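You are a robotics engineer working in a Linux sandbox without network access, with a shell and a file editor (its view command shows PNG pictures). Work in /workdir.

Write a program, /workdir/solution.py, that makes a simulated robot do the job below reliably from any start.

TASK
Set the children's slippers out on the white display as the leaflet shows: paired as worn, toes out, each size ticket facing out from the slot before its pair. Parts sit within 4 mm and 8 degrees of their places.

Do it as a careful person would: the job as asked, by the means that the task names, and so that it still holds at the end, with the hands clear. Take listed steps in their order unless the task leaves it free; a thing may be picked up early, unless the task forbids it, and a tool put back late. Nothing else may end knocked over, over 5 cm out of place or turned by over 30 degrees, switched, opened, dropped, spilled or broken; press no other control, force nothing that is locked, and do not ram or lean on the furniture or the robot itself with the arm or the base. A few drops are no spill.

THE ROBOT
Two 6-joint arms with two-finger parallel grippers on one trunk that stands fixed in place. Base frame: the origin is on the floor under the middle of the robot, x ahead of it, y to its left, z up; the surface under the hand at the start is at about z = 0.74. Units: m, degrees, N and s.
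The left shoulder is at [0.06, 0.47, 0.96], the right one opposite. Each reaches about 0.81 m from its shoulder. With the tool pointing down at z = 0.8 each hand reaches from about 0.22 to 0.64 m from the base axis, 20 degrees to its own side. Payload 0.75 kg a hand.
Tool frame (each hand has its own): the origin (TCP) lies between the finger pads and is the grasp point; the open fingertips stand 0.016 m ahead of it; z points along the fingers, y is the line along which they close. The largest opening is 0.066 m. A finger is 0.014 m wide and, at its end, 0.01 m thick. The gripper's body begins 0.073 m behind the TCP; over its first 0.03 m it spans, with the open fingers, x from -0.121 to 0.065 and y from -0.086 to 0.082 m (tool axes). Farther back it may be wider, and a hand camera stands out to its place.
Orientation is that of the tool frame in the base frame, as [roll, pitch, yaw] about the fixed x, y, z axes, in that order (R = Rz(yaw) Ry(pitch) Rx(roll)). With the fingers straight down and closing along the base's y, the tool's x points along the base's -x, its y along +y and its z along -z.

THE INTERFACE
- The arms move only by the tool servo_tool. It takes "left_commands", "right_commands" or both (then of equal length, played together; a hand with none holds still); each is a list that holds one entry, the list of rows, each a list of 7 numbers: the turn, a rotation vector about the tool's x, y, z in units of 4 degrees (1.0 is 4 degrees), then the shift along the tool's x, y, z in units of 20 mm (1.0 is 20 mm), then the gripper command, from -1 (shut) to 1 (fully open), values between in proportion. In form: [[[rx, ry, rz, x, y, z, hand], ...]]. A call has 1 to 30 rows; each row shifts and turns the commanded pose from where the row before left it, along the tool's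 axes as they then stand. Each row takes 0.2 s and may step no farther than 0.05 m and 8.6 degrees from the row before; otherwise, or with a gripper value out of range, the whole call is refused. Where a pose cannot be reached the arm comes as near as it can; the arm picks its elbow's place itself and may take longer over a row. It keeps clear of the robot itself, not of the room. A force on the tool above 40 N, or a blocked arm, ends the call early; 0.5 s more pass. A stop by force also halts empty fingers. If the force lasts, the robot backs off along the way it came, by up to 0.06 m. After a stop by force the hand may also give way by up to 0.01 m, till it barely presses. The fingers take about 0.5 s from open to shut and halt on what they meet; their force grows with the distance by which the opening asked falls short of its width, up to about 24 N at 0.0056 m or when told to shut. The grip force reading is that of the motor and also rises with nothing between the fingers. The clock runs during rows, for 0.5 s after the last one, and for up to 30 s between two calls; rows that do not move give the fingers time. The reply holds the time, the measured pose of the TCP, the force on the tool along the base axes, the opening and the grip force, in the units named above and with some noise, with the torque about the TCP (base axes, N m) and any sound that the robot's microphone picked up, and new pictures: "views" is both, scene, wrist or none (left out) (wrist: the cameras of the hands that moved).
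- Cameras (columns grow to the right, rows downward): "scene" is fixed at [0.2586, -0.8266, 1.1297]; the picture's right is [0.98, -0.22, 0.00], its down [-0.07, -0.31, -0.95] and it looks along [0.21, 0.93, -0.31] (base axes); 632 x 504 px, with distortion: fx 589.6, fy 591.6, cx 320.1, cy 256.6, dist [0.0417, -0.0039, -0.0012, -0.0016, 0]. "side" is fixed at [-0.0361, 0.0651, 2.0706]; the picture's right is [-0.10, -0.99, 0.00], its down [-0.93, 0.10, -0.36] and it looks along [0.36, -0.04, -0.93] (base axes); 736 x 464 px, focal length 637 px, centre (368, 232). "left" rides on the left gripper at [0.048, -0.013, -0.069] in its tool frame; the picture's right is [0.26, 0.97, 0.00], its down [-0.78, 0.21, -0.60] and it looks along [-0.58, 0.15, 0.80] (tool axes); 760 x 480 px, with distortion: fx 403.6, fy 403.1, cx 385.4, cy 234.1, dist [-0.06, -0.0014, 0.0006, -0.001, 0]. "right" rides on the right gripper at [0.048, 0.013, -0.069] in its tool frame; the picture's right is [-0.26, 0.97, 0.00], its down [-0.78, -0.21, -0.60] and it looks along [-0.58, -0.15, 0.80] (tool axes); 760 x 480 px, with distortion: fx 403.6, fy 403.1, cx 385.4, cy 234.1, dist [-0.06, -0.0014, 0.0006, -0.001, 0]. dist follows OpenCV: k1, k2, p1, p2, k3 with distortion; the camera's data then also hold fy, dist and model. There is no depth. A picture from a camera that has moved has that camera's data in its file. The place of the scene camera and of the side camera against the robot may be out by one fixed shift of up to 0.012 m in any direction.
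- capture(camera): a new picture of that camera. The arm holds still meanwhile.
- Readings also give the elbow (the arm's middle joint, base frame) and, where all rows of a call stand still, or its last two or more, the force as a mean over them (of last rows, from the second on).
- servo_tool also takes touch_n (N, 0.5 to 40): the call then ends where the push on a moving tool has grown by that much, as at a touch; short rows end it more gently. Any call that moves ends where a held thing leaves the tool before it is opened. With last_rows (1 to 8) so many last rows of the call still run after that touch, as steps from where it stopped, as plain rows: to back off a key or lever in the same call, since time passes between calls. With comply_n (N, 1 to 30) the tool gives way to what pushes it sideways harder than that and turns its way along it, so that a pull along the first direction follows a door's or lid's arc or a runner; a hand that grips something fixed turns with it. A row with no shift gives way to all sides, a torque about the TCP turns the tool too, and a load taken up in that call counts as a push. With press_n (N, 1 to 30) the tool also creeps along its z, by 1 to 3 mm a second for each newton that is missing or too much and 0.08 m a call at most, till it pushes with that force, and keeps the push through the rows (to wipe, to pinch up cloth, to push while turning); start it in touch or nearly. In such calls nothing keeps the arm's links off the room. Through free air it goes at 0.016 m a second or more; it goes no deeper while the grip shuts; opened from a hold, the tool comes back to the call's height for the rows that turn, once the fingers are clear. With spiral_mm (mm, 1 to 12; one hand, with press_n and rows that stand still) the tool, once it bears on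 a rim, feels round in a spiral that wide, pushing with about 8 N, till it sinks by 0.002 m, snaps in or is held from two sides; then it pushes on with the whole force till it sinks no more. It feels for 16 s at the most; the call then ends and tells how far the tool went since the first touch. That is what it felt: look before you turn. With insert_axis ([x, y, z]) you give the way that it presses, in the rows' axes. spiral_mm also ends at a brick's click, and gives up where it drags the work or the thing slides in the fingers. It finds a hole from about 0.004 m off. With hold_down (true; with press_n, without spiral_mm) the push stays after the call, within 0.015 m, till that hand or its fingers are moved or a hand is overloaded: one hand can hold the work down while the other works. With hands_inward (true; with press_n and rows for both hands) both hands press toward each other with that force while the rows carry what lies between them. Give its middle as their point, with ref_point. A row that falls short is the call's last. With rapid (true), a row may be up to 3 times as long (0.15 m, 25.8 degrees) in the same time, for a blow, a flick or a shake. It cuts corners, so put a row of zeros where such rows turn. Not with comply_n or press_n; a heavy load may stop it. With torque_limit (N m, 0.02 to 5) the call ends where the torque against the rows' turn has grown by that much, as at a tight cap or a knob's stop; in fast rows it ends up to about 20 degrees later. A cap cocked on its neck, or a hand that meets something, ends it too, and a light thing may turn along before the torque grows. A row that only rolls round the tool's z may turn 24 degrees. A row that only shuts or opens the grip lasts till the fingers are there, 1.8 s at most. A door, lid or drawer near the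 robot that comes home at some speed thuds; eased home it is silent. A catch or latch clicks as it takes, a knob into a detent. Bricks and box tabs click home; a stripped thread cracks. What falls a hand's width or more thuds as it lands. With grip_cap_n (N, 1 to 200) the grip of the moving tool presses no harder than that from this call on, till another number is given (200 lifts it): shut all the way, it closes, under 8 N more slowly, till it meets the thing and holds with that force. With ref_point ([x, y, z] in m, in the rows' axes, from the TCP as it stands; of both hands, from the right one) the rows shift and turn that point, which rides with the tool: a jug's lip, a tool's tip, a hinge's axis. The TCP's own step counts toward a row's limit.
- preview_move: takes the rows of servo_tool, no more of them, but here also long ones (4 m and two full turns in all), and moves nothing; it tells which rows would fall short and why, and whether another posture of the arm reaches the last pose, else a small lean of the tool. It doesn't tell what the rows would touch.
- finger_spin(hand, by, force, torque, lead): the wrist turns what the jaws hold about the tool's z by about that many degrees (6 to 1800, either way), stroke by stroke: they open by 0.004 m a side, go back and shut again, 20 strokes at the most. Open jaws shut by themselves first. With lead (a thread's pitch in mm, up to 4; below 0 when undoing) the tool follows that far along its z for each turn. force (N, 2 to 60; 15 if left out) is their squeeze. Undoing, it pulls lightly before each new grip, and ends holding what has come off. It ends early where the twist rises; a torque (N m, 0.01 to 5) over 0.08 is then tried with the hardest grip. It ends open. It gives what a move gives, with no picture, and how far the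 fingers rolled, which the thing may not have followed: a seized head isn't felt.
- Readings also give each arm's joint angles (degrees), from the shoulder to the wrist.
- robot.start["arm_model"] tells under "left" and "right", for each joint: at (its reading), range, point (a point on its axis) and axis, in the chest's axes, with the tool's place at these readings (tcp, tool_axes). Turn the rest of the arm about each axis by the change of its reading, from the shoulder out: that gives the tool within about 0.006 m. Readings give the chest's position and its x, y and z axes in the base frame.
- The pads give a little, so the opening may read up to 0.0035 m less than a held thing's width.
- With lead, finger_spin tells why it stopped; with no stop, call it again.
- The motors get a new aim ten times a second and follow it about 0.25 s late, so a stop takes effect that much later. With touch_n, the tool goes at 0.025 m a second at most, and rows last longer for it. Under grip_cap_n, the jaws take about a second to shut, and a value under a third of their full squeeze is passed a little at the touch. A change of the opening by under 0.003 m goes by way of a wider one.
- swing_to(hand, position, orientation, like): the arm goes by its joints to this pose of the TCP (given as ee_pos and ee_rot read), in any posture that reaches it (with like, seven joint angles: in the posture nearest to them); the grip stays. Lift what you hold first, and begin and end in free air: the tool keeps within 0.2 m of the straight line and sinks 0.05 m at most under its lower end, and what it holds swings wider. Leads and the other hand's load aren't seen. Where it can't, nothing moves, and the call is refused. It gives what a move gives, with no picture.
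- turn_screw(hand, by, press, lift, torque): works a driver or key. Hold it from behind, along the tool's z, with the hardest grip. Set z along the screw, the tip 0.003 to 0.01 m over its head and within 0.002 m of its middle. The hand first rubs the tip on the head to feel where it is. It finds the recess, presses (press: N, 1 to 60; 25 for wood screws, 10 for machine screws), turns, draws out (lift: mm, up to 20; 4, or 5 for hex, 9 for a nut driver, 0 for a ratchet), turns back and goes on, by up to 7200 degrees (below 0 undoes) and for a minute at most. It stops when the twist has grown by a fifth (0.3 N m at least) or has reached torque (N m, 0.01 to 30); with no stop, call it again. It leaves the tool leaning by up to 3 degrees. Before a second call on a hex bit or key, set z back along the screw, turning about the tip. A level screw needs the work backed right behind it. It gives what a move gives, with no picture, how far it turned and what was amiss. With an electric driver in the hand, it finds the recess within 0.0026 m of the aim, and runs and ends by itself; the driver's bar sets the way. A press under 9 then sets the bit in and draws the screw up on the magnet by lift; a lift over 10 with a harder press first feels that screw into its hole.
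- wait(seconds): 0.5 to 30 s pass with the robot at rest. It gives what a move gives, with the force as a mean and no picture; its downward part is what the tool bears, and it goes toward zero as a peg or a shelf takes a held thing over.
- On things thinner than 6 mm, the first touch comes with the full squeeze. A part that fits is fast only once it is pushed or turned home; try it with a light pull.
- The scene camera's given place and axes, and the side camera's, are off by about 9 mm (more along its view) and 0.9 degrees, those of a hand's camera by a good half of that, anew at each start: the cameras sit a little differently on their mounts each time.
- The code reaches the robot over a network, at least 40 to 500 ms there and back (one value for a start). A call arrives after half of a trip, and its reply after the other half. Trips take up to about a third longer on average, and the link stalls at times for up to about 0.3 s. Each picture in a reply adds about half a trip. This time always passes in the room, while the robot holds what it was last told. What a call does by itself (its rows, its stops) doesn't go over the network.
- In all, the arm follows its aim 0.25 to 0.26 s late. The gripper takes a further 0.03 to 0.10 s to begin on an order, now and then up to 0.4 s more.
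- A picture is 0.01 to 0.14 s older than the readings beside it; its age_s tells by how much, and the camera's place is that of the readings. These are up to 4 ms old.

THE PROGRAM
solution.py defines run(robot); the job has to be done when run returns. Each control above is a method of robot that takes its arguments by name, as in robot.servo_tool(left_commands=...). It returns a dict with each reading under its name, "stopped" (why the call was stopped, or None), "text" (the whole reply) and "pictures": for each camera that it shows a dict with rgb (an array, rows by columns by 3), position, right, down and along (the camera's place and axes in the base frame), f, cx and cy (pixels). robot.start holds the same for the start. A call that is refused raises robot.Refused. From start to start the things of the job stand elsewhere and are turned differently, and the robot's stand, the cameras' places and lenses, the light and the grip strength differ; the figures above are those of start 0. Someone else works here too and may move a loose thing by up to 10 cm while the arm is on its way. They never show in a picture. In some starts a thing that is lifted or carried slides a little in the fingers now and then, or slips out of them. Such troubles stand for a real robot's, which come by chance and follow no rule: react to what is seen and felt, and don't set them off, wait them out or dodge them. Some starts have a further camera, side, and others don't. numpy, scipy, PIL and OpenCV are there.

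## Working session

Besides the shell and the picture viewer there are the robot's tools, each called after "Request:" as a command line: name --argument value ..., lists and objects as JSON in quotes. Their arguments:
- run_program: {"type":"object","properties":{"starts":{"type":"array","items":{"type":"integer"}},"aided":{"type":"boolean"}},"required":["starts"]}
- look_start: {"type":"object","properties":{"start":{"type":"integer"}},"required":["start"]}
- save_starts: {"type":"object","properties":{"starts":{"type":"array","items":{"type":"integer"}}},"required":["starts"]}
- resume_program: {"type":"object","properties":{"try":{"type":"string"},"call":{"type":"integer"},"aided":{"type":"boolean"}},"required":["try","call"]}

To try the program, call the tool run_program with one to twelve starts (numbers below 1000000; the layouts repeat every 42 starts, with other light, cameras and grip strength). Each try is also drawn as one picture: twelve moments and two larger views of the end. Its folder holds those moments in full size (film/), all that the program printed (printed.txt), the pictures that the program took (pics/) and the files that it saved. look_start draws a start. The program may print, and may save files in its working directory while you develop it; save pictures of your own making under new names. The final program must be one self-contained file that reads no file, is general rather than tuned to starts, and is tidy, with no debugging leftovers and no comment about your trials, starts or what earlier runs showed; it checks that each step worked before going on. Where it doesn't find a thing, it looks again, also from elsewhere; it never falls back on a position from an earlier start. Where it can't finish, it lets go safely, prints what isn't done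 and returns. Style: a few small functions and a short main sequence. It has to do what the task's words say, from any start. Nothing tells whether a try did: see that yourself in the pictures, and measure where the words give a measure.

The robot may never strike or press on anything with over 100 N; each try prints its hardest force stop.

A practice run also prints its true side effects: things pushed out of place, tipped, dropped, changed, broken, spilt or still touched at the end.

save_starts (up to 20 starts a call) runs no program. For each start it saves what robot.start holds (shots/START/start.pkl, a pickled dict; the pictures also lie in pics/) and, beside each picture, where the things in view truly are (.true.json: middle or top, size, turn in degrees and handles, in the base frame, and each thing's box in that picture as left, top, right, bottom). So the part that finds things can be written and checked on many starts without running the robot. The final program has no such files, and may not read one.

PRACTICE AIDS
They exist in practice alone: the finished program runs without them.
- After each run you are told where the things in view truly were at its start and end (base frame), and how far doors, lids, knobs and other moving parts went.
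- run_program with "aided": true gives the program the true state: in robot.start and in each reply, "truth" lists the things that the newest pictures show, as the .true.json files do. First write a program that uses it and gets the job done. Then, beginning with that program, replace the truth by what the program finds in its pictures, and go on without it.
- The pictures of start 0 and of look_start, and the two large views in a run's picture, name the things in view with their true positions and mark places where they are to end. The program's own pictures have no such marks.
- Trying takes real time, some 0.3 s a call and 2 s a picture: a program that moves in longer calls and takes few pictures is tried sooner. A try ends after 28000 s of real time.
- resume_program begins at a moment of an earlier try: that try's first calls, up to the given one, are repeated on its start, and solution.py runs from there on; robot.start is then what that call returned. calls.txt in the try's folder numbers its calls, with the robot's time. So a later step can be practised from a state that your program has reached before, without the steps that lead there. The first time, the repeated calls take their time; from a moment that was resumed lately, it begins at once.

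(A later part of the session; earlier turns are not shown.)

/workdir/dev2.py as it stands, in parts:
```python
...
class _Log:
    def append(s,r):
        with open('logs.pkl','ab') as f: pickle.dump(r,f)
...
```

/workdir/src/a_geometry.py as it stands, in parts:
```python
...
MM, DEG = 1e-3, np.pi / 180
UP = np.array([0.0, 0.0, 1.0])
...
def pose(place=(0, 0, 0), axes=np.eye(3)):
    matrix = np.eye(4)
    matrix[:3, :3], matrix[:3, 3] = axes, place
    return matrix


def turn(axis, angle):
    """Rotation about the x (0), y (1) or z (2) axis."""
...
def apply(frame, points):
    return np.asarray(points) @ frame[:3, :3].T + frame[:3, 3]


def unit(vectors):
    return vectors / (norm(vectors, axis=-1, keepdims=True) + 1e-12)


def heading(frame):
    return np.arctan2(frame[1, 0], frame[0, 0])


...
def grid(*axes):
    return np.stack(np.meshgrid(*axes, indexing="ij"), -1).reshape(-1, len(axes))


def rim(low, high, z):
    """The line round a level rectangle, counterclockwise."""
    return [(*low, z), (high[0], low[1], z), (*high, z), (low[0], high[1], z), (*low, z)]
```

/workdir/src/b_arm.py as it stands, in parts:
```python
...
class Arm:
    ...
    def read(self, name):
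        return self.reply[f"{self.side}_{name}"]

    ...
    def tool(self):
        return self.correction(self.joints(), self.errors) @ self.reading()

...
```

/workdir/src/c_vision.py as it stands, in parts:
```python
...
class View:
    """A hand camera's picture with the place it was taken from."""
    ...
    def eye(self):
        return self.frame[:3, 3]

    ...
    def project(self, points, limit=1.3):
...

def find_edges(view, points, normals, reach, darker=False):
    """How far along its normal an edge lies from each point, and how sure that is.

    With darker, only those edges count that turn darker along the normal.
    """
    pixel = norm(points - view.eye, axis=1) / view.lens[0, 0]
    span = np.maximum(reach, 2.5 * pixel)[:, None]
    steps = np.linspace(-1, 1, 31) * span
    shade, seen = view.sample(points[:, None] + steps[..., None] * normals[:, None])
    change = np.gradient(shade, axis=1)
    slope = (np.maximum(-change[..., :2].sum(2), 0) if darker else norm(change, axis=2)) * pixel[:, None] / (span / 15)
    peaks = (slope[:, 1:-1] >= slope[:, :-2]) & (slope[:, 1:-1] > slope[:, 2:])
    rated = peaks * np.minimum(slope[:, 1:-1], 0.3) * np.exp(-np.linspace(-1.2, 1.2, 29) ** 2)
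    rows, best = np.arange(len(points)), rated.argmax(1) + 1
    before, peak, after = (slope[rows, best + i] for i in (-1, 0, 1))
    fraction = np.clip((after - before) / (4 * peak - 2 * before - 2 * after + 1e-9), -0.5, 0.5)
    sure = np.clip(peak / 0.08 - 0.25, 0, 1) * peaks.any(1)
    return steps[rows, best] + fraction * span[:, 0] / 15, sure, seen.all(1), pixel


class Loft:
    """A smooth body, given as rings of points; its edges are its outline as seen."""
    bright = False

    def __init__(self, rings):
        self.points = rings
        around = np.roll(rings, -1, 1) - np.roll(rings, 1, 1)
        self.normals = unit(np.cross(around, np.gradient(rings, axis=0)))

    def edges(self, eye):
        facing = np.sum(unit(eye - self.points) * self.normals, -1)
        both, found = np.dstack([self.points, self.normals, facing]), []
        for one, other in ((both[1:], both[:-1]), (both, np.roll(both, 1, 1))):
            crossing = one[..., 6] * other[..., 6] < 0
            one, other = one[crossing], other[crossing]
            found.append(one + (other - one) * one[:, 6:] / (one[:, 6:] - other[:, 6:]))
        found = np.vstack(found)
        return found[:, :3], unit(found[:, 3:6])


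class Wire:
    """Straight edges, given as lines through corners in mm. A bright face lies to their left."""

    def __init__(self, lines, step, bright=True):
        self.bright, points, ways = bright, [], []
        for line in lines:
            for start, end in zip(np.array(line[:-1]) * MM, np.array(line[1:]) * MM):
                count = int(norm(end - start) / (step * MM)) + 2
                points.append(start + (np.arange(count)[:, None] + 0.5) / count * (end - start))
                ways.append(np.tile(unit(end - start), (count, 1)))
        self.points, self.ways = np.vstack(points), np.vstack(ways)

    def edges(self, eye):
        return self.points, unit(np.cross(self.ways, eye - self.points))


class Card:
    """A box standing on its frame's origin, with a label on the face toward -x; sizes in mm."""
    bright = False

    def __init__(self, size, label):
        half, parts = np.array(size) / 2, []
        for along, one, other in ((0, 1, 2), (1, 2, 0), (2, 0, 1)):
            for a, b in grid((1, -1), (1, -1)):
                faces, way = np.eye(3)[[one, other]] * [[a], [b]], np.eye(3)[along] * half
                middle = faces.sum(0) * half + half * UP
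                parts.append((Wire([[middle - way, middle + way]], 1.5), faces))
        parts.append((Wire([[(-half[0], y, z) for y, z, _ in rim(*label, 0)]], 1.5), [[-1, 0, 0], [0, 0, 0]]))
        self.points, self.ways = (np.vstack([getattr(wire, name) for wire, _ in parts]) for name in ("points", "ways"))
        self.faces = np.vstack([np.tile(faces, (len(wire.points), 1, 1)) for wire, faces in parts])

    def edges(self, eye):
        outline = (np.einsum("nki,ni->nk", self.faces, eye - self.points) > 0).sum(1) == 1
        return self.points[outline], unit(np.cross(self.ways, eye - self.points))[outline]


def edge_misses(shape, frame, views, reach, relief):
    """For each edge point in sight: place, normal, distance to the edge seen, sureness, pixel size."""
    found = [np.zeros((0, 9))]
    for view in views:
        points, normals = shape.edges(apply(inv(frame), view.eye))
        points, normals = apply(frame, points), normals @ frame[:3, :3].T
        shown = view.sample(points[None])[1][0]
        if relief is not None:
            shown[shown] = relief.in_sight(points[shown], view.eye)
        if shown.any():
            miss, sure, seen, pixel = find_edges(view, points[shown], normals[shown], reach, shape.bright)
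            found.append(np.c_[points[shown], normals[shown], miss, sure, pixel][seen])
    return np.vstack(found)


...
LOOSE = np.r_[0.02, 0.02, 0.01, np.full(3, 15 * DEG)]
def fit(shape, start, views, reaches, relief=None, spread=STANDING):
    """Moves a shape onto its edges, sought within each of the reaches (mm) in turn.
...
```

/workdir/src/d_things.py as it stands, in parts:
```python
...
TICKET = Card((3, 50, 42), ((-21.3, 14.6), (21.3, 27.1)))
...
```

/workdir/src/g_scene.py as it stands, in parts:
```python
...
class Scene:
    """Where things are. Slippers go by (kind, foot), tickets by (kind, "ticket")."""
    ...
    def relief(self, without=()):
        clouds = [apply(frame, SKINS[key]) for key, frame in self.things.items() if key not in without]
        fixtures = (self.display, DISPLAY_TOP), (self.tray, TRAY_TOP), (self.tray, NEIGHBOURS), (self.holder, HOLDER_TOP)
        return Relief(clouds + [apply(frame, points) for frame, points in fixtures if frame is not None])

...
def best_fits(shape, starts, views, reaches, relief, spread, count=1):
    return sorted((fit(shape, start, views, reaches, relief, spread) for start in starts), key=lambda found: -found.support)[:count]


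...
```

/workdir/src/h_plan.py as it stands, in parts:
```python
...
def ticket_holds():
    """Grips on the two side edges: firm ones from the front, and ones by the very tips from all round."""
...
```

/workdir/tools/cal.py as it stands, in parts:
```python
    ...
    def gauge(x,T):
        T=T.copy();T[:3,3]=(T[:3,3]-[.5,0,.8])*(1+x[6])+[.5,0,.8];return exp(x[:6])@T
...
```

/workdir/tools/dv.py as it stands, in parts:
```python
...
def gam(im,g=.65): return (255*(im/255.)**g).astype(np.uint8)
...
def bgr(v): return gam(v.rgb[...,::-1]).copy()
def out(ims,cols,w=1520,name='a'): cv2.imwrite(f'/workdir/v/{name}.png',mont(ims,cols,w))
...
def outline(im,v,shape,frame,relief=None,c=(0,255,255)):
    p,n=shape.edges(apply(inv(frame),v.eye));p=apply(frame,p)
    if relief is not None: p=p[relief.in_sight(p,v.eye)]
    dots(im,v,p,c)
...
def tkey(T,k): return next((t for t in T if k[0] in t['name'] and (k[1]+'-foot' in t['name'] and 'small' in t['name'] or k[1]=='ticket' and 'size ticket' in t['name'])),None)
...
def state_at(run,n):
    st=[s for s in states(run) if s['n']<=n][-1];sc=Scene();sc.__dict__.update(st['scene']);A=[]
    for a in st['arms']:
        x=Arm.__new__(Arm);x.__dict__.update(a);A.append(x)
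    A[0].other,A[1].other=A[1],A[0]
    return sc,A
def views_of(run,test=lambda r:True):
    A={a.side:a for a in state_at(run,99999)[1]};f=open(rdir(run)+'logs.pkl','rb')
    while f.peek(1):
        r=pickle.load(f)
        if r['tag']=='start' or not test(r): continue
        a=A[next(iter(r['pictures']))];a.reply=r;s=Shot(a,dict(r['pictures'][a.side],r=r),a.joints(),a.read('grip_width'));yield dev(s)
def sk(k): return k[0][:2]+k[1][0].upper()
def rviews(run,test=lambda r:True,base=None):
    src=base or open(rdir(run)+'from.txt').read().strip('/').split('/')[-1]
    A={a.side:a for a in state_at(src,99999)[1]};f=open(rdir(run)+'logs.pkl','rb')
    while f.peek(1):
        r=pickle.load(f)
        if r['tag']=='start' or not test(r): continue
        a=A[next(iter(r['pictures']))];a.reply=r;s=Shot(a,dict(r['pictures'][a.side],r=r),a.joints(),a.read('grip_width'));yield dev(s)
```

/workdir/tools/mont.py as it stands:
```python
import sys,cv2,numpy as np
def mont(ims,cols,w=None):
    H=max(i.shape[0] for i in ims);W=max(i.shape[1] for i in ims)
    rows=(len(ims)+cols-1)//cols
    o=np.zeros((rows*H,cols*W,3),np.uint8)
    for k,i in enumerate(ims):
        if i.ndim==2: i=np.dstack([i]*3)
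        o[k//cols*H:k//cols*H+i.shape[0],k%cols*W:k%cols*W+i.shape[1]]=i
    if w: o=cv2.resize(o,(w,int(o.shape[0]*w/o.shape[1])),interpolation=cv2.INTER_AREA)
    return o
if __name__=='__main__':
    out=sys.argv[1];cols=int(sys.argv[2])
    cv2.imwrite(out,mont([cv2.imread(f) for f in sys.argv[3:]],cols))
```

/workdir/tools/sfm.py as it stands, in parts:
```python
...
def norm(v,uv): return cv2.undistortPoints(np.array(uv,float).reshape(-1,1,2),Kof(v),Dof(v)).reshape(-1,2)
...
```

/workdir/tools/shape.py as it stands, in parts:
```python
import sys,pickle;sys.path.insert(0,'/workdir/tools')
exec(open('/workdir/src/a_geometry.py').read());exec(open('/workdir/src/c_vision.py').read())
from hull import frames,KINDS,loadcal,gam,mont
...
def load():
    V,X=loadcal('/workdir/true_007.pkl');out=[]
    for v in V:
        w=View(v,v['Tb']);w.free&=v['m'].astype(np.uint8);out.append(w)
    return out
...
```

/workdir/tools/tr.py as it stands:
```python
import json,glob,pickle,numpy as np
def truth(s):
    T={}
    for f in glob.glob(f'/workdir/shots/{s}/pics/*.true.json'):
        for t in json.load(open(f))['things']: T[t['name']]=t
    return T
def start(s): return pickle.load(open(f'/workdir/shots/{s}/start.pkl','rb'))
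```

View /workdir/v/t23a.png

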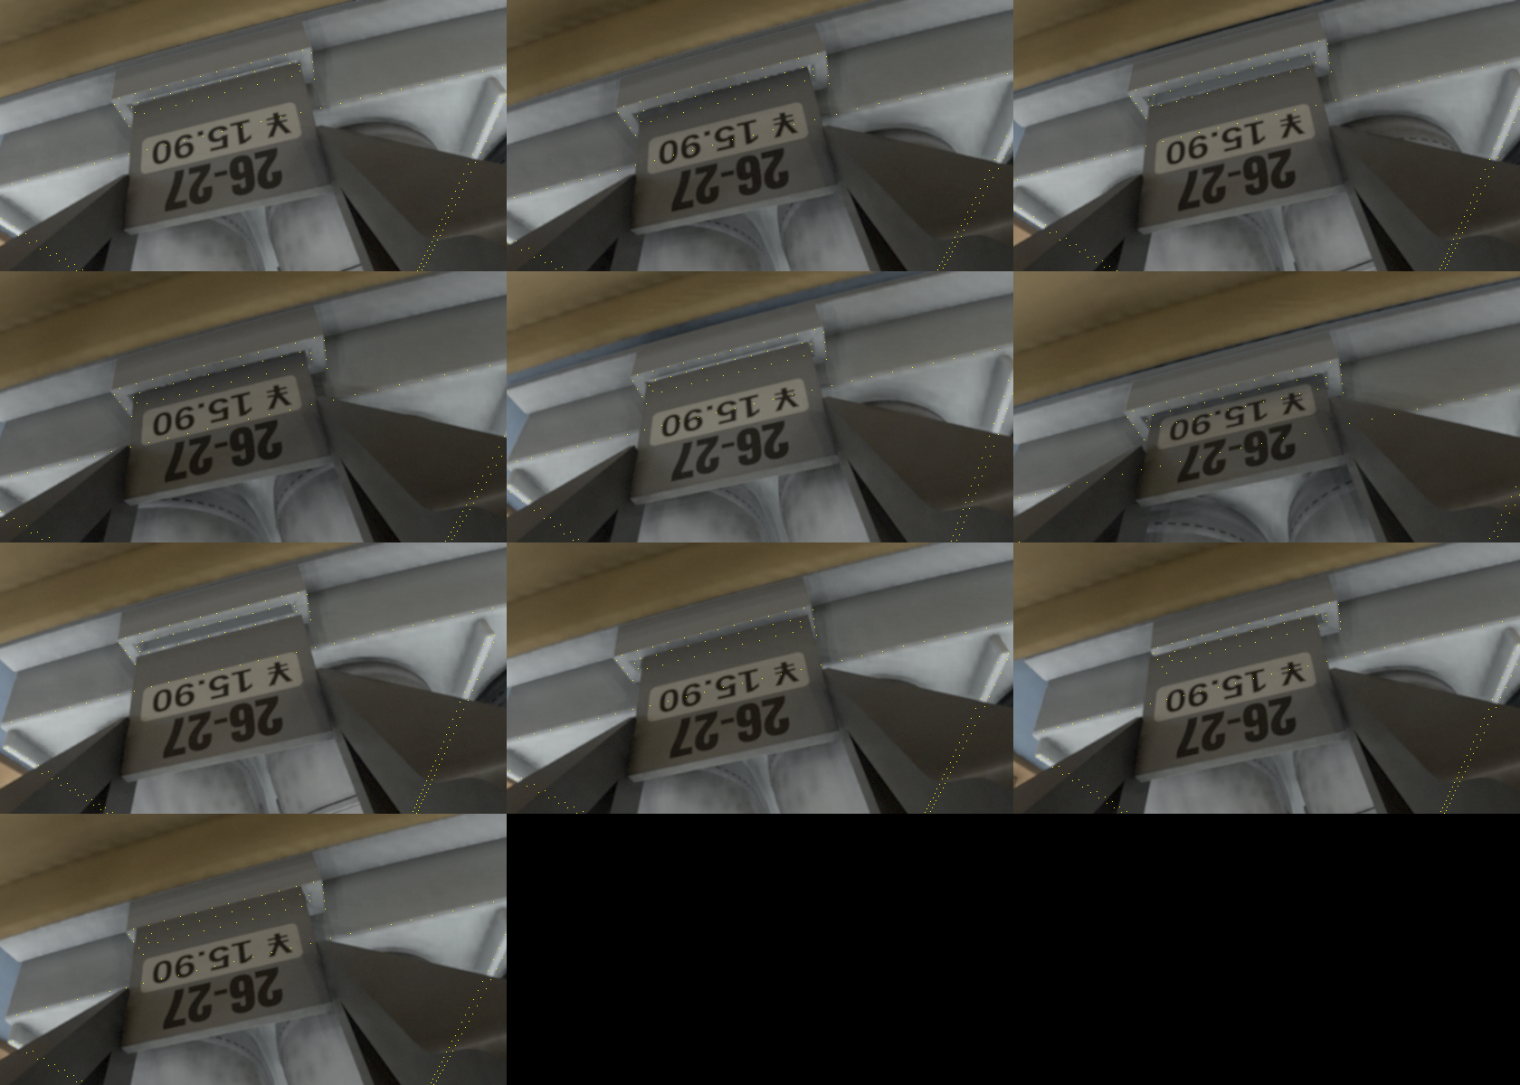

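```bash
cd /workdir; cat > /tmp/a.py <<'E'
exec(open('/workdir/tools/dv.py').read())
sc,A=state_at('022_start0',372)
k=('grey','ticket');h=inv(ticket_holds()[5].frame);rel=sc.relief([k])
ims=[]
for v in rviews('023_start0',lambda r:r['tag']!='inspect'):
    t=tkey(v.r['truth'],k);t0=time.time()
    f1=fit(TICKET,v.tool@h,[v],(5,3,1.5,1),None,LOOSE)
    st=[v.tool@h@pose([x,0,.029+z],turn(1,p*DEG))@pose([0,0,-.029]) for x,z,p in grid((-.004,0,.004),(-.004,0,.004),(-8,0,8))]
    F=best_fits(TICKET,st,[v],(4,2.5,1.5,1),rel,LOOSE,3);f=F[0]
    e=lambda f:(apply(f.frame,[0,0,.021])-t['centre'])*1e3
    print(v.r['n'],v.tag[:5],'%.2f'%f1.support,e(f1).round(1),'| %.2f'%f.support,f.count,e(f).round(1),'tilt %.0f'%np.degrees(np.arccos(f.frame[2,2])),t['tilt'],'yaw %.0f'%(np.degrees(heading(f.frame))-90-t['yaw']),'%.1fs'%(time.time()-t0))
    if v.r['n'] in(449,455,460,481,490,496):
        im=bgr(v);outline(im,v,TICKET,f1.frame,c=(0,0,255));outline(im,v,TICKET,f.frame);ims.append(im[:330,150:600])
    if v.tag!='trial': h=inv(v.tool)@f1.frame
out(ims,3,name='t23b')
E
python3 /tmp/a.py
```

```text
383 gauge 0.80 [ 0.9  4.3 -0.6] | 0.87 173 [-0.5  4.3  1.2] tilt 2 0 yaw 1 0.5s
393 trial 0.79 [-0.1  3.9 -0.2] | 0.88 173 [-1.3  3.8  1.5] tilt 2 3 yaw 2 0.6s
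395 gauge 0.79 [-1.1  4.7  1.7] | 0.84 139 [ 5.2  5.2 -4.9] tilt 4 4 yaw 1 0.4s
399 gauge 0.81 [-0.1  3.7 -0.6] | 0.90 173 [-0.8  3.6  0.8] tilt 2 4 yaw 1 0.4s
403 trial 0.81 [ 0.5  3.6 -0.5] | 0.89 173 [-0.6  3.5  1.3] tilt 0 2 yaw 1 0.4s
405 gauge 0.79 [-0.6  4.   2.7] | 0.87 134 [-0.9  3.9  1.8] tilt 1 2 yaw 2 0.4s
409 gauge 0.71 [-0.6  4.6 -0.2] | 0.77 175 [-0.5  4.4  0.9] tilt 8 10 yaw 1 0.4s
419 trial 0.77 [-0.2  4.3 -0.6] | 0.89 173 [-1.1  4.2  1.4] tilt 4 5 yaw 2 0.4s
421 gauge 0.58 [-2.7  3.8 -2.7] | 0.88 122 [-1.4  3.6  0.6] tilt 1 1 yaw 2 0.4s
425 gauge 0.48 [-1.7  3.6 -2.8] | 0.86 171 [-0.3  4.   1.4] tilt 14 14 yaw 3 0.4s
435 trial 0.55 [-1.2  4.  -4.5] | 0.85 170 [-0.5  3.6  0.3] tilt 7 8 yaw 3 0.4s
437 gauge 0.70 [ 1.4  3.8 -4.1] | 0.83 127 [ 0.5  4.  -2. ] tilt 6 5 yaw -0 0.3s
441 gauge 0.75 [-0.2  4.4 -0.9] | 0.86 169 [-1.3  4.2  1.1] tilt 6 5 yaw 1 0.4s
449 trial 0.78 [-0.3  3.7 -0.5] | 0.89 169 [-0.8  3.5  1.4] tilt 3 4 yaw 1 0.4s
451 gauge 0.80 [ 3.6  4.2 -3.2] | 0.87 122 [-1.2  3.7  0.9] tilt 4 6 yaw 2 0.3s
455 gauge 0.81 [ 3.9  4.6 -6.9] | 0.88 167 [-1.5  4.5  1. ] tilt 6 8 yaw 1 0.4s
460 trial 0.82 [ 6.3  4.2 -5.9] | 0.82 189 [ 11.3   4.6 -10.4] tilt 4 2 yaw 2 0.4s
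462 gauge 0.53 [ 4.9  4.  -2.4] | 0.84 84 [ 8.7  3.6 -7.9] tilt 3 1 yaw -4 0.3s
466 gauge 0.81 [ 4.6  3.9 -5.9] | 0.89 167 [-1.3  4.1  1.5] tilt 5 6 yaw 1 0.5s
475 trial 0.82 [ 6.3  4.4 -5.7] | 0.83 179 [ 6.   4.4 -5.4] tilt 1 2 yaw 1 0.5s
477 gauge 0.66 [ 4.   4.4 -5.9] | 0.86 124 [-0.3  4.1 -1.2] tilt 7 2 yaw -0 0.3s
481 gauge 0.81 [ 7.5  3.9 -4.7] | 0.81 179 [ 7.5  3.9 -4.7] tilt 6 8 yaw 1 0.4s
490 trial 0.83 [ 6.3  4.5 -5.3] | 0.83 179 [ 6.3  4.5 -5.3] tilt 1 2 yaw 1 0.4s
492 gauge 0.82 [ 5.6  4.1 -5.6] | 0.88 169 [-1.4  3.7  1.2] tilt 4 3 yaw 2 0.4s
496 gauge 0.82 [ 5.7  4.4 -5.8] | 0.82 179 [ 5.7  4.4 -5.8] tilt 0 1 yaw 1 0.4s
506 trial 0.82 [ 5.9  3.8 -6.3] | 0.83 179 [ 5.6  3.8 -6. ] tilt 0 1 yaw 1 0.4s
508 gauge 0.83 [ 6.   4.6 -5.5] | 0.91 168 [-0.9  4.2  1.4] tilt 4 2 yaw 1 0.4s
```

View /workdir/v/t23b.png

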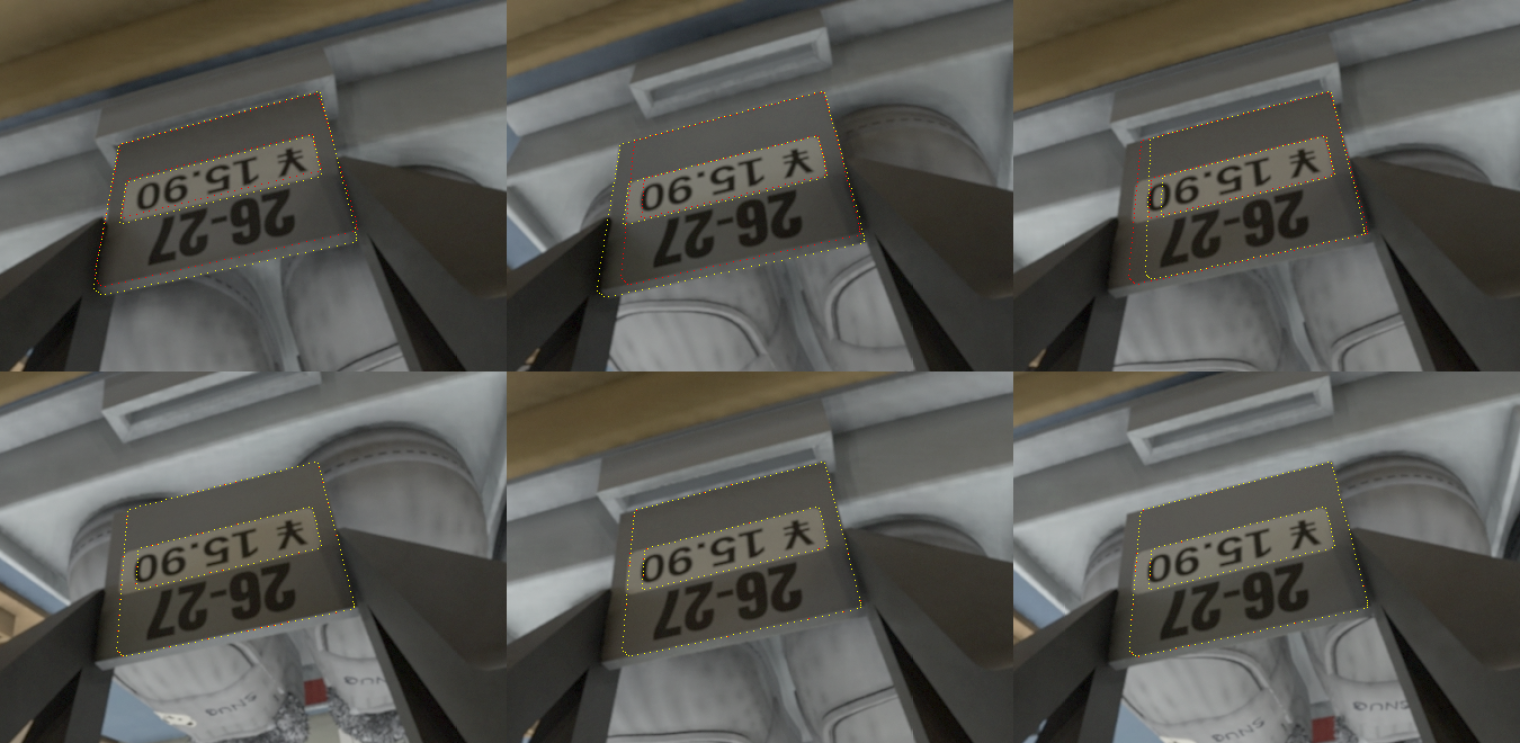

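```bash
cd /workdir; python3 - <<'E'
p='src/c_vision.py';s=open(p).read()
s=s.replace('''def find_edges(view, points, normals, reach, darker=False):
    """How far along its normal an edge lies from each point, and how sure that is.

    With darker, only those edges count that turn darker along the normal.
    """''','''def find_edges(view, points, normals, darker, reach):
    """How far along its normal an edge lies from each point, and how sure that is.

    Where darker is set, only those edges count that turn darker along the normal.
    """''')
s=s.replace('''    slope = (np.maximum(-change[..., :2].sum(2), 0) if darker else norm(change, axis=2)) * pixel[:, None] / (span / 15)
''','''    slope = np.where(darker[:, None], np.maximum(-change[..., :2].sum(2), 0), norm(change, axis=2)) * pixel[:, None] / (span / 15)
''')
s=s.replace('''as seen."""
    bright = False

''','''as seen."""

''')
s=s.replace("return found[:, :3], unit(found[:, 3:6])","return found[:, :3], unit(found[:, 3:6]), np.zeros(len(found), bool)")
s=s.replace('''    def __init__(self, lines, step, bright=True):
        self.bright, points, ways = bright, [], []''','''    def __init__(self, lines, step):
        points, ways = [], []''')
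s=s.replace("return self.points, unit(np.cross(self.ways, eye - self.points))\n","return self.points, unit(np.cross(self.ways, eye - self.points)), np.ones(len(self.points), bool)\n")
a=s.index('class Card');b=s.index('def edge_misses')
s=s[:a]+'''class Card:
    """A box standing on its frame's origin, with a bright label on the face toward -x; sizes in mm."""

    def __init__(self, size, label):
        half, parts = np.array(size) / 2, []
        for along, one, other in ((1, 2, 0), (2, 0, 1)):
            for a, b in grid((1, -1), (1, -1)):
                faces, way = np.eye(3)[[one, other]] * [[a], [b]], np.eye(3)[along] * half
                middle = faces.sum(0) * half + half * UP
                parts.append((Wire([[middle - way, middle + way]], 2), faces))
        corners = [(-half[0], y, z) for y, z, _ in rim(*label, 0)][::-1]
        for side, step in zip(zip(corners, corners[1:]), (0.5, 2, 0.5, 2)):
            parts.append((Wire([side], step), [[-1, 0, 0], [0, 0, 0]]))
        self.points, self.ways = (np.vstack([getattr(wire, name) for wire, _ in parts]) for name in ("points", "ways"))
        self.faces = np.vstack([np.tile(faces, (len(wire.points), 1, 1)) for wire, faces in parts])

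    def edges(self, eye):
        facing = np.sort(np.einsum("nki,ni->nk", self.faces, unit(eye - self.points)), axis=1)
        shown = (facing[:, 1] > 0) & ((facing[:, 0] <= 0) | (facing[:, 0] > 0.4))
        return self.points[shown], unit(np.cross(self.ways, eye - self.points))[shown], ~self.faces[shown, 1].any(1)


'''+s[b:]
s=s.replace("points, normals = shape.edges(","points, normals, darker = shape.edges(")
s=s.replace("find_edges(view, points[shown], normals[shown], reach, shape.bright)","find_edges(view, points[shown], normals[shown], darker[shown], reach)")
open(p,'w').write(s)
E
sed -i 's/p,n=shape.edges/p,n,_=shape.edges/' tools/dv.py
cat > /tmp/g.py <<'E'
exec(open('/workdir/tools/dv.py').read())
D=[]
sc,A=state_at('022_start0',372);k=('grey','ticket')
for v in rviews('023_start0',lambda r:r['tag']!='inspect'): D.append(('023',k,v,sc,ticket_holds()[5]))
for run in ['022_start0','022_start17','022_start21','022_start36','022_start32']:
    for v in views_of(run,lambda r:r['tag'] in('gauge_ticket',)):
        sc,A=state_at(run,v.r['n']-1);k=v.r['key']
        h=max(ticket_holds()[:12],key=lambda h:-abs(np.degrees(np.arccos((v.tool@inv(h.frame))[2,2]))-tkey(v.r['truth'],k)['tilt'])-50*((v.tool@inv(h.frame))[0,2]<-.05))
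        D.append((run[9:],k,v,sc,h))
for d in D: d[2].shot=None;d[2].r={x:y for x,y in d[2].r.items() if x!='pictures'}
pickle.dump([(r,k,v.__dict__,sc.__dict__,h.frame) for r,k,v,sc,h in D],open('/workdir/gauge.pkl','wb'))
E
python3 /tmp/g.py
cat > /tmp/a.py <<'E'
exec(open('/workdir/tools/dv.py').read())
e0=np.array([0,0,0.05]);p,n,b=TICKET.edges(np.array([-.1,0,.08]));print('label normals out',(np.sum((p[b]-[0,0,.021])[:,1:]*n[b][:,1:],1)>0).mean(),len(p),b.sum())
for r,k,vd,sd,h in pickle.load(open('/workdir/gauge.pkl','rb')):
    v=View.__new__(View);v.__dict__.update(vd);sc=Scene();sc.__dict__.update(sd);rel=sc.relief([k]);h=inv(h)
    t=tkey(v.r['truth'],k);t0=time.time()
    st=[v.tool@h@pose([x,0,.029+z],turn(1,p*DEG))@pose([0,0,-.029]) for x,z,p in grid((-.006,0,.006),(-.006,0,.006),(-10,0,10))]
    F=best_fits(TICKET,st,[v],(4,2.5,1.5,1),rel,LOOSE,99);f=F[0]
    c=lambda f:apply(f.frame,[0,0,.021])
    o=next((g for g in F if norm(c(g)-c(f))>.0015),F[-1])
    print(r,v.r['n'],sk(k),'%.2f'%f.support,((c(f)-t['centre'])*1e3).round(1),'tilt %.0f'%np.degrees(np.arccos(f.frame[2,2])),t['tilt'],'yaw %.0f'%(np.degrees(heading(f.frame))-90-t['yaw']),'hits',sum(norm(c(g)-c(f))<.0005 for g in F),'next %.2f %.1f'%(o.support,norm(c(o)-c(f))*1e3),'y %.1f'%(apply(inv(v.tool),apply(f.frame,[0,0,.029]))[1]*1e3))
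E
python3 /tmp/a.py
```

```text
label normals out 1.0 200 100
023 383 grT 0.89 [-0.3  4.3  1. ] tilt 2 0 yaw 1 hits 3 next 0.72 12.3 y -0.4
023 393 grT 0.90 [-1.3  3.8  1.4] tilt 2 3 yaw 2 hits 3 next 0.71 1.7 y -0.4
023 395 grT 0.85 [-1.5  4.4  2.5] tilt 3 4 yaw 2 hits 2 next 0.84 1.7 y -0.4
023 399 grT 0.91 [-0.6  3.6  0.6] tilt 3 4 yaw 1 hits 3 next 0.75 11.6 y -0.4
023 403 grT 0.91 [-0.6  3.5  1.3] tilt 0 2 yaw 1 hits 2 next 0.76 1.8 y -0.4
023 405 grT 0.90 [-0.7  3.9  1.6] tilt 0 2 yaw 2 hits 2 next 0.73 11.8 y -0.4
023 409 grT 0.72 [-0.3  4.5 -0.5] tilt 5 10 yaw 0 hits 1 next 0.69 10.7 y -0.1
023 419 grT 0.91 [-1.   4.2  1.2] tilt 4 5 yaw 2 hits 3 next 0.72 11.1 y -0.3
023 421 grT 0.90 [-1.6  3.6  0.9] tilt 1 1 yaw 2 hits 3 next 0.76 7.6 y -0.5
023 425 grT 0.89 [-0.2  4.   1.3] tilt 14 14 yaw 3 hits 3 next 0.73 2.4 y -0.5
023 435 grT 0.88 [-0.6  3.7  0.3] tilt 8 8 yaw 2 hits 4 next 0.73 10.0 y -0.5
023 437 grT 0.89 [-0.7  4.   0.5] tilt 6 5 yaw 2 hits 1 next 0.78 2.8 y -0.4
023 441 grT 0.88 [-1.1  4.2  1. ] tilt 6 5 yaw 1 hits 3 next 0.75 1.9 y -0.4
023 449 grT 0.90 [-0.8  3.5  1.4] tilt 3 4 yaw 1 hits 3 next 0.77 2.1 y -0.4
023 451 grT 0.90 [-1.4  3.7  1.1] tilt 4 6 yaw 3 hits 1 next 0.81 7.2 y -0.6
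023 455 grT 0.90 [-1.3  4.5  0.8] tilt 6 8 yaw 1 hits 2 next 0.75 1.7 y -0.4
023 460 grT 0.90 [-0.5  3.8  1.3] tilt 3 2 yaw 1 hits 2 next 0.77 1.8 y -0.4
023 462 grT 0.84 [ 0.   3.8 -0.5] tilt 2 1 yaw 0 hits 1 next 0.75 3.9 y -0.3
023 466 grT 0.87 [-1.3  4.1  1.6] tilt 5 6 yaw 1 hits 1 next 0.74 1.9 y -0.4
023 475 grT 0.90 [-0.5  4.2  1.1] tilt 4 2 yaw 1 hits 2 next 0.77 1.9 y -0.4
023 477 grT 0.79 [-2.   4.1  4.2] tilt 13 2 yaw 1 hits 1 next 0.79 4.1 y -0.4
023 481 grT 0.88 [-0.3  4.   1.4] tilt 10 8 yaw 1 hits 4 next 0.74 2.0 y -0.4
023 490 grT 0.89 [-0.7  4.2  1.5] tilt 4 2 yaw 2 hits 2 next 0.76 1.9 y -0.4
023 492 grT 0.90 [-1.4  3.7  1.2] tilt 4 3 yaw 2 hits 2 next 0.74 1.8 y -0.4
023 496 grT 0.90 [-1.1  4.1  1.1] tilt 3 1 yaw 1 hits 1 next 0.75 2.2 y -0.4
023 506 grT 0.89 [-1.   3.4  0.7] tilt 3 1 yaw 1 hits 2 next 0.77 1.8 y -0.4
023 508 grT 0.92 [-0.9  4.2  1.4] tilt 4 2 yaw 1 hits 4 next 0.77 1.8 y -0.4
0 386 puT 0.92 [-3.1  3.8  0.9] tilt 12 14 yaw 2 hits 7 next 0.80 10.4 y -0.4
0 568 grT 0.90 [-0.4  4.5  0.9] tilt 4 3 yaw 1 hits 4 next 0.72 11.7 y -0.3
0 748 piT 0.92 [-3.   3.7  0.3] tilt 12 14 yaw 1 hits 3 next 0.71 2.4 y -0.4
0 916 blT 0.90 [-2.7  3.7  0.2] tilt 2 1 yaw 0 hits 2 next 0.79 9.9 y -0.1
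17 422 puT 0.92 [ 7.6  2.7 -0.5] tilt 12 14 yaw -0 hits 9 next 0.72 10.7 y 0.3
17 649 grT 0.90 [8.2 2.7 0.4] tilt 2 1 yaw 0 hits 6 next 0.71 12.3 y 0.4
17 794 piT 0.92 [ 7.8  2.5 -0.1] tilt 12 14 yaw 0 hits 5 next 0.60 3.3 y 0.4
17 959 blT 0.93 [8.3 3.2 0.6] tilt 3 1 yaw -0 hits 10 next 0.62 4.2 y 0.3
21 528 puT 0.90 [ 0.1 -1.2  0.3] tilt 12 14 yaw 0 hits 3 next 0.80 1.7 y 0.2
21 763 grT 0.89 [-0.4 -1.3 -0.4] tilt 1 0 yaw -0 hits 5 next 0.72 1.5 y 0.3
21 937 piT 0.88 [ 0.4 -0.7 -0.3] tilt 9 10 yaw -2 hits 6 next 0.65 12.3 y 0.6
21 1182 blT 0.91 [-0.3 -0.6  0.4] tilt 15 18 yaw -2 hits 7 next 0.70 2.5 y 0.5
36 508 puT 0.90 [ 2.1 -3.3  0.1] tilt 12 14 yaw -2 hits 6 next 0.71 2.3 y -0.1
36 722 grT 0.90 [ 0.2 -4.6 -0. ] tilt 1 0 yaw -1 hits 3 next 0.72 11.8 y -0.3
36 921 piT 0.91 [ 1.7 -3.6  0.4] tilt 9 11 yaw -1 hits 3 next 0.68 12.1 y -0.3
36 1126 blT 0.89 [ 2.1 -3.8 -0.9] tilt 5 3 yaw -3 hits 5 next 0.73 10.2 y -0.0
32 426 puT 0.93 [ 7.4  5.8 -0.3] tilt 13 14 yaw 1 hits 5 next 0.78 10.3 y -0.1
32 586 grT 0.88 [10.1  6.8  0.3] tilt 3 2 yaw 1 hits 6 next 0.76 1.7 y -0.1
32 734 piT 0.92 [ 7.2  5.6 -0.2] tilt 9 11 yaw 2 hits 4 next 0.61 3.0 y -0.0
32 892 blT 0.93 [7.9 6.5 0.5] tilt 1 1 yaw 1 hits 5 next 0.80 6.7 y -0.0
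```

```bash
cd /workdir; cat > /tmp/a.py <<'E'
exec(open('/workdir/tools/dv.py').read())
D=[]
for r,k,vd,sd,h in pickle.load(open('/workdir/gauge.pkl','rb')):
    v=View.__new__(View);v.__dict__.update(vd);sc=Scene();sc.__dict__.update(sd);rel=sc.relief([k]);h=inv(h)
    if r=='023' and v.r['n'] not in(383,399,425,441): continue
    st=[v.tool@h@pose([x,0,.029+z],turn(1,p*DEG))@pose([0,0,-.029]) for x,z,p in grid((-.006,0,.006),(-.006,0,.006),(-10,0,10))]
    f=best_fits(TICKET,st,[v],(4,2.5,1.5,1),rel,LOOSE)[0];D.append((k,v,f.frame,r))
    m=edge_misses(TICKET,f.frame,[v],.001,None);p=apply(inv(f.frame),m[:,:3])*1e3;n=m[:,3:6]@f.frame[:3,:3];o=[]
    for nm,sel,ax in (('foot',p[:,2]<.1,2),('labLo',abs(p[:,2]-14.6)<.01,2),('labHi',abs(p[:,2]-27.1)<.01,2),('crease',(p[:,2]>41.9)&(p[:,0]<0),2),('top',(p[:,2]>41.9)&(p[:,0]>0),2),('-y',p[:,1]<-24.9,1),('lab-',abs(p[:,1]+21.3)<.01,1),('lab+',abs(p[:,1]-21.3)<.01,1),('+y',p[:,1]>24.9,1)):
        sel=sel&(m[:,7]>.5);o.append('%s %5.2f'%(nm,np.median(m[sel,6]*np.sign(n[sel,ax]))*1e3) if sel.any() else nm+'   -  ')
    print(r.ljust(3),sk(k),' '.join(o))
pickle.dump([(k,v.__dict__,f,r) for k,v,f,r in D],open('/tmp/D.pkl','wb'))
ims=[]
for k,v,f,r in D[4:8]+D[12:16]:
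    P=apply(f,grid([-1.5],np.arange(28,-28,-.15),np.arange(46,-4,-.15))*MM).reshape(374,-1,3).transpose(1,0,2)
    ims.append(gam(cv2.remap(v.rgb[...,::-1].copy(),v.project(P),None,cv2.INTER_CUBIC)))
out(ims,4,name='t23c')
E
python3 /tmp/a.py
```

```text
023 grT foot  0.08 labLo -0.03 labHi -0.12 crease  0.01 top  0.09 -y  0.04 lab- -0.00 lab+  0.02 +y  0.04
023 grT foot  0.03 labLo -0.03 labHi -0.10 crease  0.09 top -0.01 -y -0.10 lab-  0.03 lab+  0.01 +y  0.10
023 grT foot  0.03 labLo -0.04 labHi -0.15 crease  0.02 top  0.09 -y  0.07 lab- -0.02 lab+  0.03 +y -0.02
023 grT foot  0.10 labLo -0.04 labHi -0.12 crease -0.02 top  0.06 -y  0.06 lab-  0.03 lab+  0.00 +y  0.07
0   puT foot -0.01 labLo  0.02 labHi -0.08 crease -0.00 top  0.15 -y  0.07 lab-  0.03 lab+  0.01 +y -0.02
0   grT foot  0.11 labLo -0.01 labHi -0.12 crease  0.08 top  0.05 -y  0.04 lab- -0.02 lab+  0.00 +y  0.11
0   piT foot -0.01 labLo  0.12 labHi -0.16 crease   -   top  0.03 -y -0.14 lab-  0.04 lab+ -0.03 +y  0.07
0   blT foot -0.03 labLo -0.09 labHi -0.01 crease   -   top  0.13 -y  0.10 lab- -0.00 lab+  0.01 +y -0.03
17  puT foot -0.02 labLo  0.06 labHi -0.19 crease   -   top  0.13 -y -0.03 lab-  0.01 lab+ -0.03 +y  0.08
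17  grT foot  0.10 labLo  0.03 labHi -0.18 crease  0.03 top  0.04 -y  0.04 lab-  0.03 lab+ -0.03 +y  0.08
17  piT foot -0.02 labLo  0.06 labHi -0.17 crease   -   top  0.15 -y -0.03 lab-  0.03 lab+ -0.07 +y  0.11
17  blT foot  0.09 labLo -0.06 labHi -0.19 crease  0.03 top  0.09 -y -0.04 lab- -0.01 lab+  0.01 +y  0.06
21  puT foot -0.04 labLo  0.10 labHi  0.02 crease   -   top  0.06 -y -0.17 lab- -0.00 lab+  0.03 +y  0.04
21  grT foot  0.09 labLo -0.03 labHi -0.14 crease  0.03 top  0.04 -y  0.08 lab-  0.01 lab+ -0.03 +y  0.03
21  piT foot -0.12 labLo  0.29 labHi  0.13 crease   -   top -0.37 -y -0.09 lab- -0.14 lab+  0.03 +y  0.23
21  blT foot -0.02 labLo  0.08 labHi  0.22 crease   -   top -0.23 -y  0.00 lab- -0.17 lab+  0.07 +y  0.05
36  puT foot -0.02 labLo  0.17 labHi -0.02 crease   -   top -0.10 -y  0.01 lab- -0.05 lab+ -0.02 +y  0.35
36  grT foot  0.06 labLo  0.02 labHi -0.18 crease  0.06 top  0.06 -y  0.02 lab-  0.04 lab+ -0.01 +y  0.10
36  piT foot -0.05 labLo  0.14 labHi -0.15 crease   -   top  0.04 -y  0.01 lab-  0.02 lab+ -0.04 +y  0.06
36  blT foot -0.02 labLo  0.15 labHi  0.21 crease   -   top -0.33 -y -0.08 lab- -0.12 lab+  0.05 +y  0.21
32  puT foot  0.06 labLo  0.04 labHi -0.16 crease  0.07 top  0.13 -y -0.05 lab-  0.02 lab+ -0.04 +y  0.07
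32  grT foot  0.11 labLo -0.03 labHi -0.22 crease  0.03 top  0.11 -y  0.04 lab-  0.01 lab+ -0.01 +y  0.08
32  piT foot  0.01 labLo  0.04 labHi -0.21 crease  0.05 top  0.00 -y -0.03 lab-  0.03 lab+ -0.04 +y  0.05
32  blT foot  0.07 labLo -0.11 labHi -0.16 crease  0.10 top  0.15 -y -0.09 lab-  0.02 lab+ -0.03 +y  0.01
```

View /workdir/v/t23c.png

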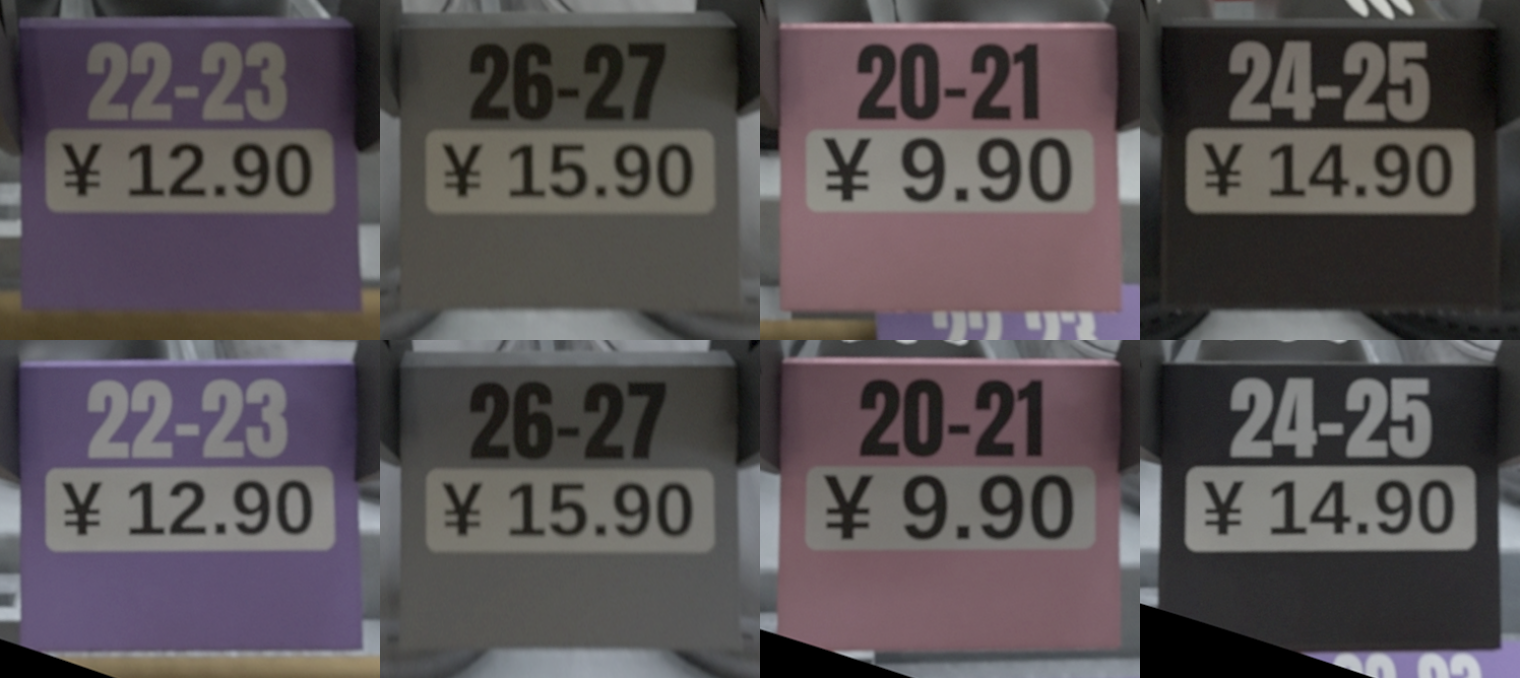

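```bash
cd /workdir; cat > /tmp/a.py <<'E'
exec(open('/workdir/tools/dv.py').read())
D=[]
for k,vd,f,r in pickle.load(open('/tmp/D.pkl','rb')):
    v=View.__new__(View);v.__dict__.update(vd);D.append((k,v,f,r))
for H,lo,hi,w,lw in ((42,14.6,27.1,50,21.3),(42,14.6,26.9,50,21.3),(42.2,14.7,27.0,50,21.3),(42,14.7,26.85,50,21.3),(42,14.6,26.85,49.9,21.3),(42.3,14.7,27.05,50,21.3)):
    C=Card((3,w,H),((-lw,lo),(lw,hi)));e=[];s=[]
    for k,v,f,r in D:
        g=fit(C,f,[v],(1.5,1,1),None,LOOSE);t=tkey(v.r['truth'],k);s.append(g.support)
        if t['tilt']>=8 and r!='023': e.append(np.degrees(np.arccos(g.frame[2,2]))-t['tilt'])
    print(H,lo,hi,w,np.round(e,1),np.mean(s).round(3))
E
python3 /tmp/a.py
```

```text
42 14.6 27.1 50 [-1.4 -2.1 -2.1 -1.8 -1.7 -0.4 -3.  -2.1 -2.  -1.5 -1.6] 0.903
42 14.6 26.9 50 [-1.1 -1.7 -1.9 -1.5 -1.2  0.2 -2.3 -1.7 -1.5 -1.4 -1.5] 0.908
42.2 14.7 27.0 50 [-1.5 -2.  -2.1 -1.9 -1.5 -0.3 -2.6 -2.1 -1.8 -1.6 -1.8] 0.909
42 14.7 26.85 50 [-1.1 -1.6 -1.8 -1.4 -1.   0.2 -2.  -1.6 -1.3 -1.3 -1.5] 0.909
42 14.6 26.85 49.9 [-1.2 -1.5 -1.7 -1.4 -1.   0.3 -2.  -1.5 -1.2 -1.4 -1.6] 0.909
42.3 14.7 27.05 50 [-1.6 -2.  -2.3 -2.  -1.6 -0.5 -2.8 -2.3 -1.9 -1.9 -2. ] 0.909
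```

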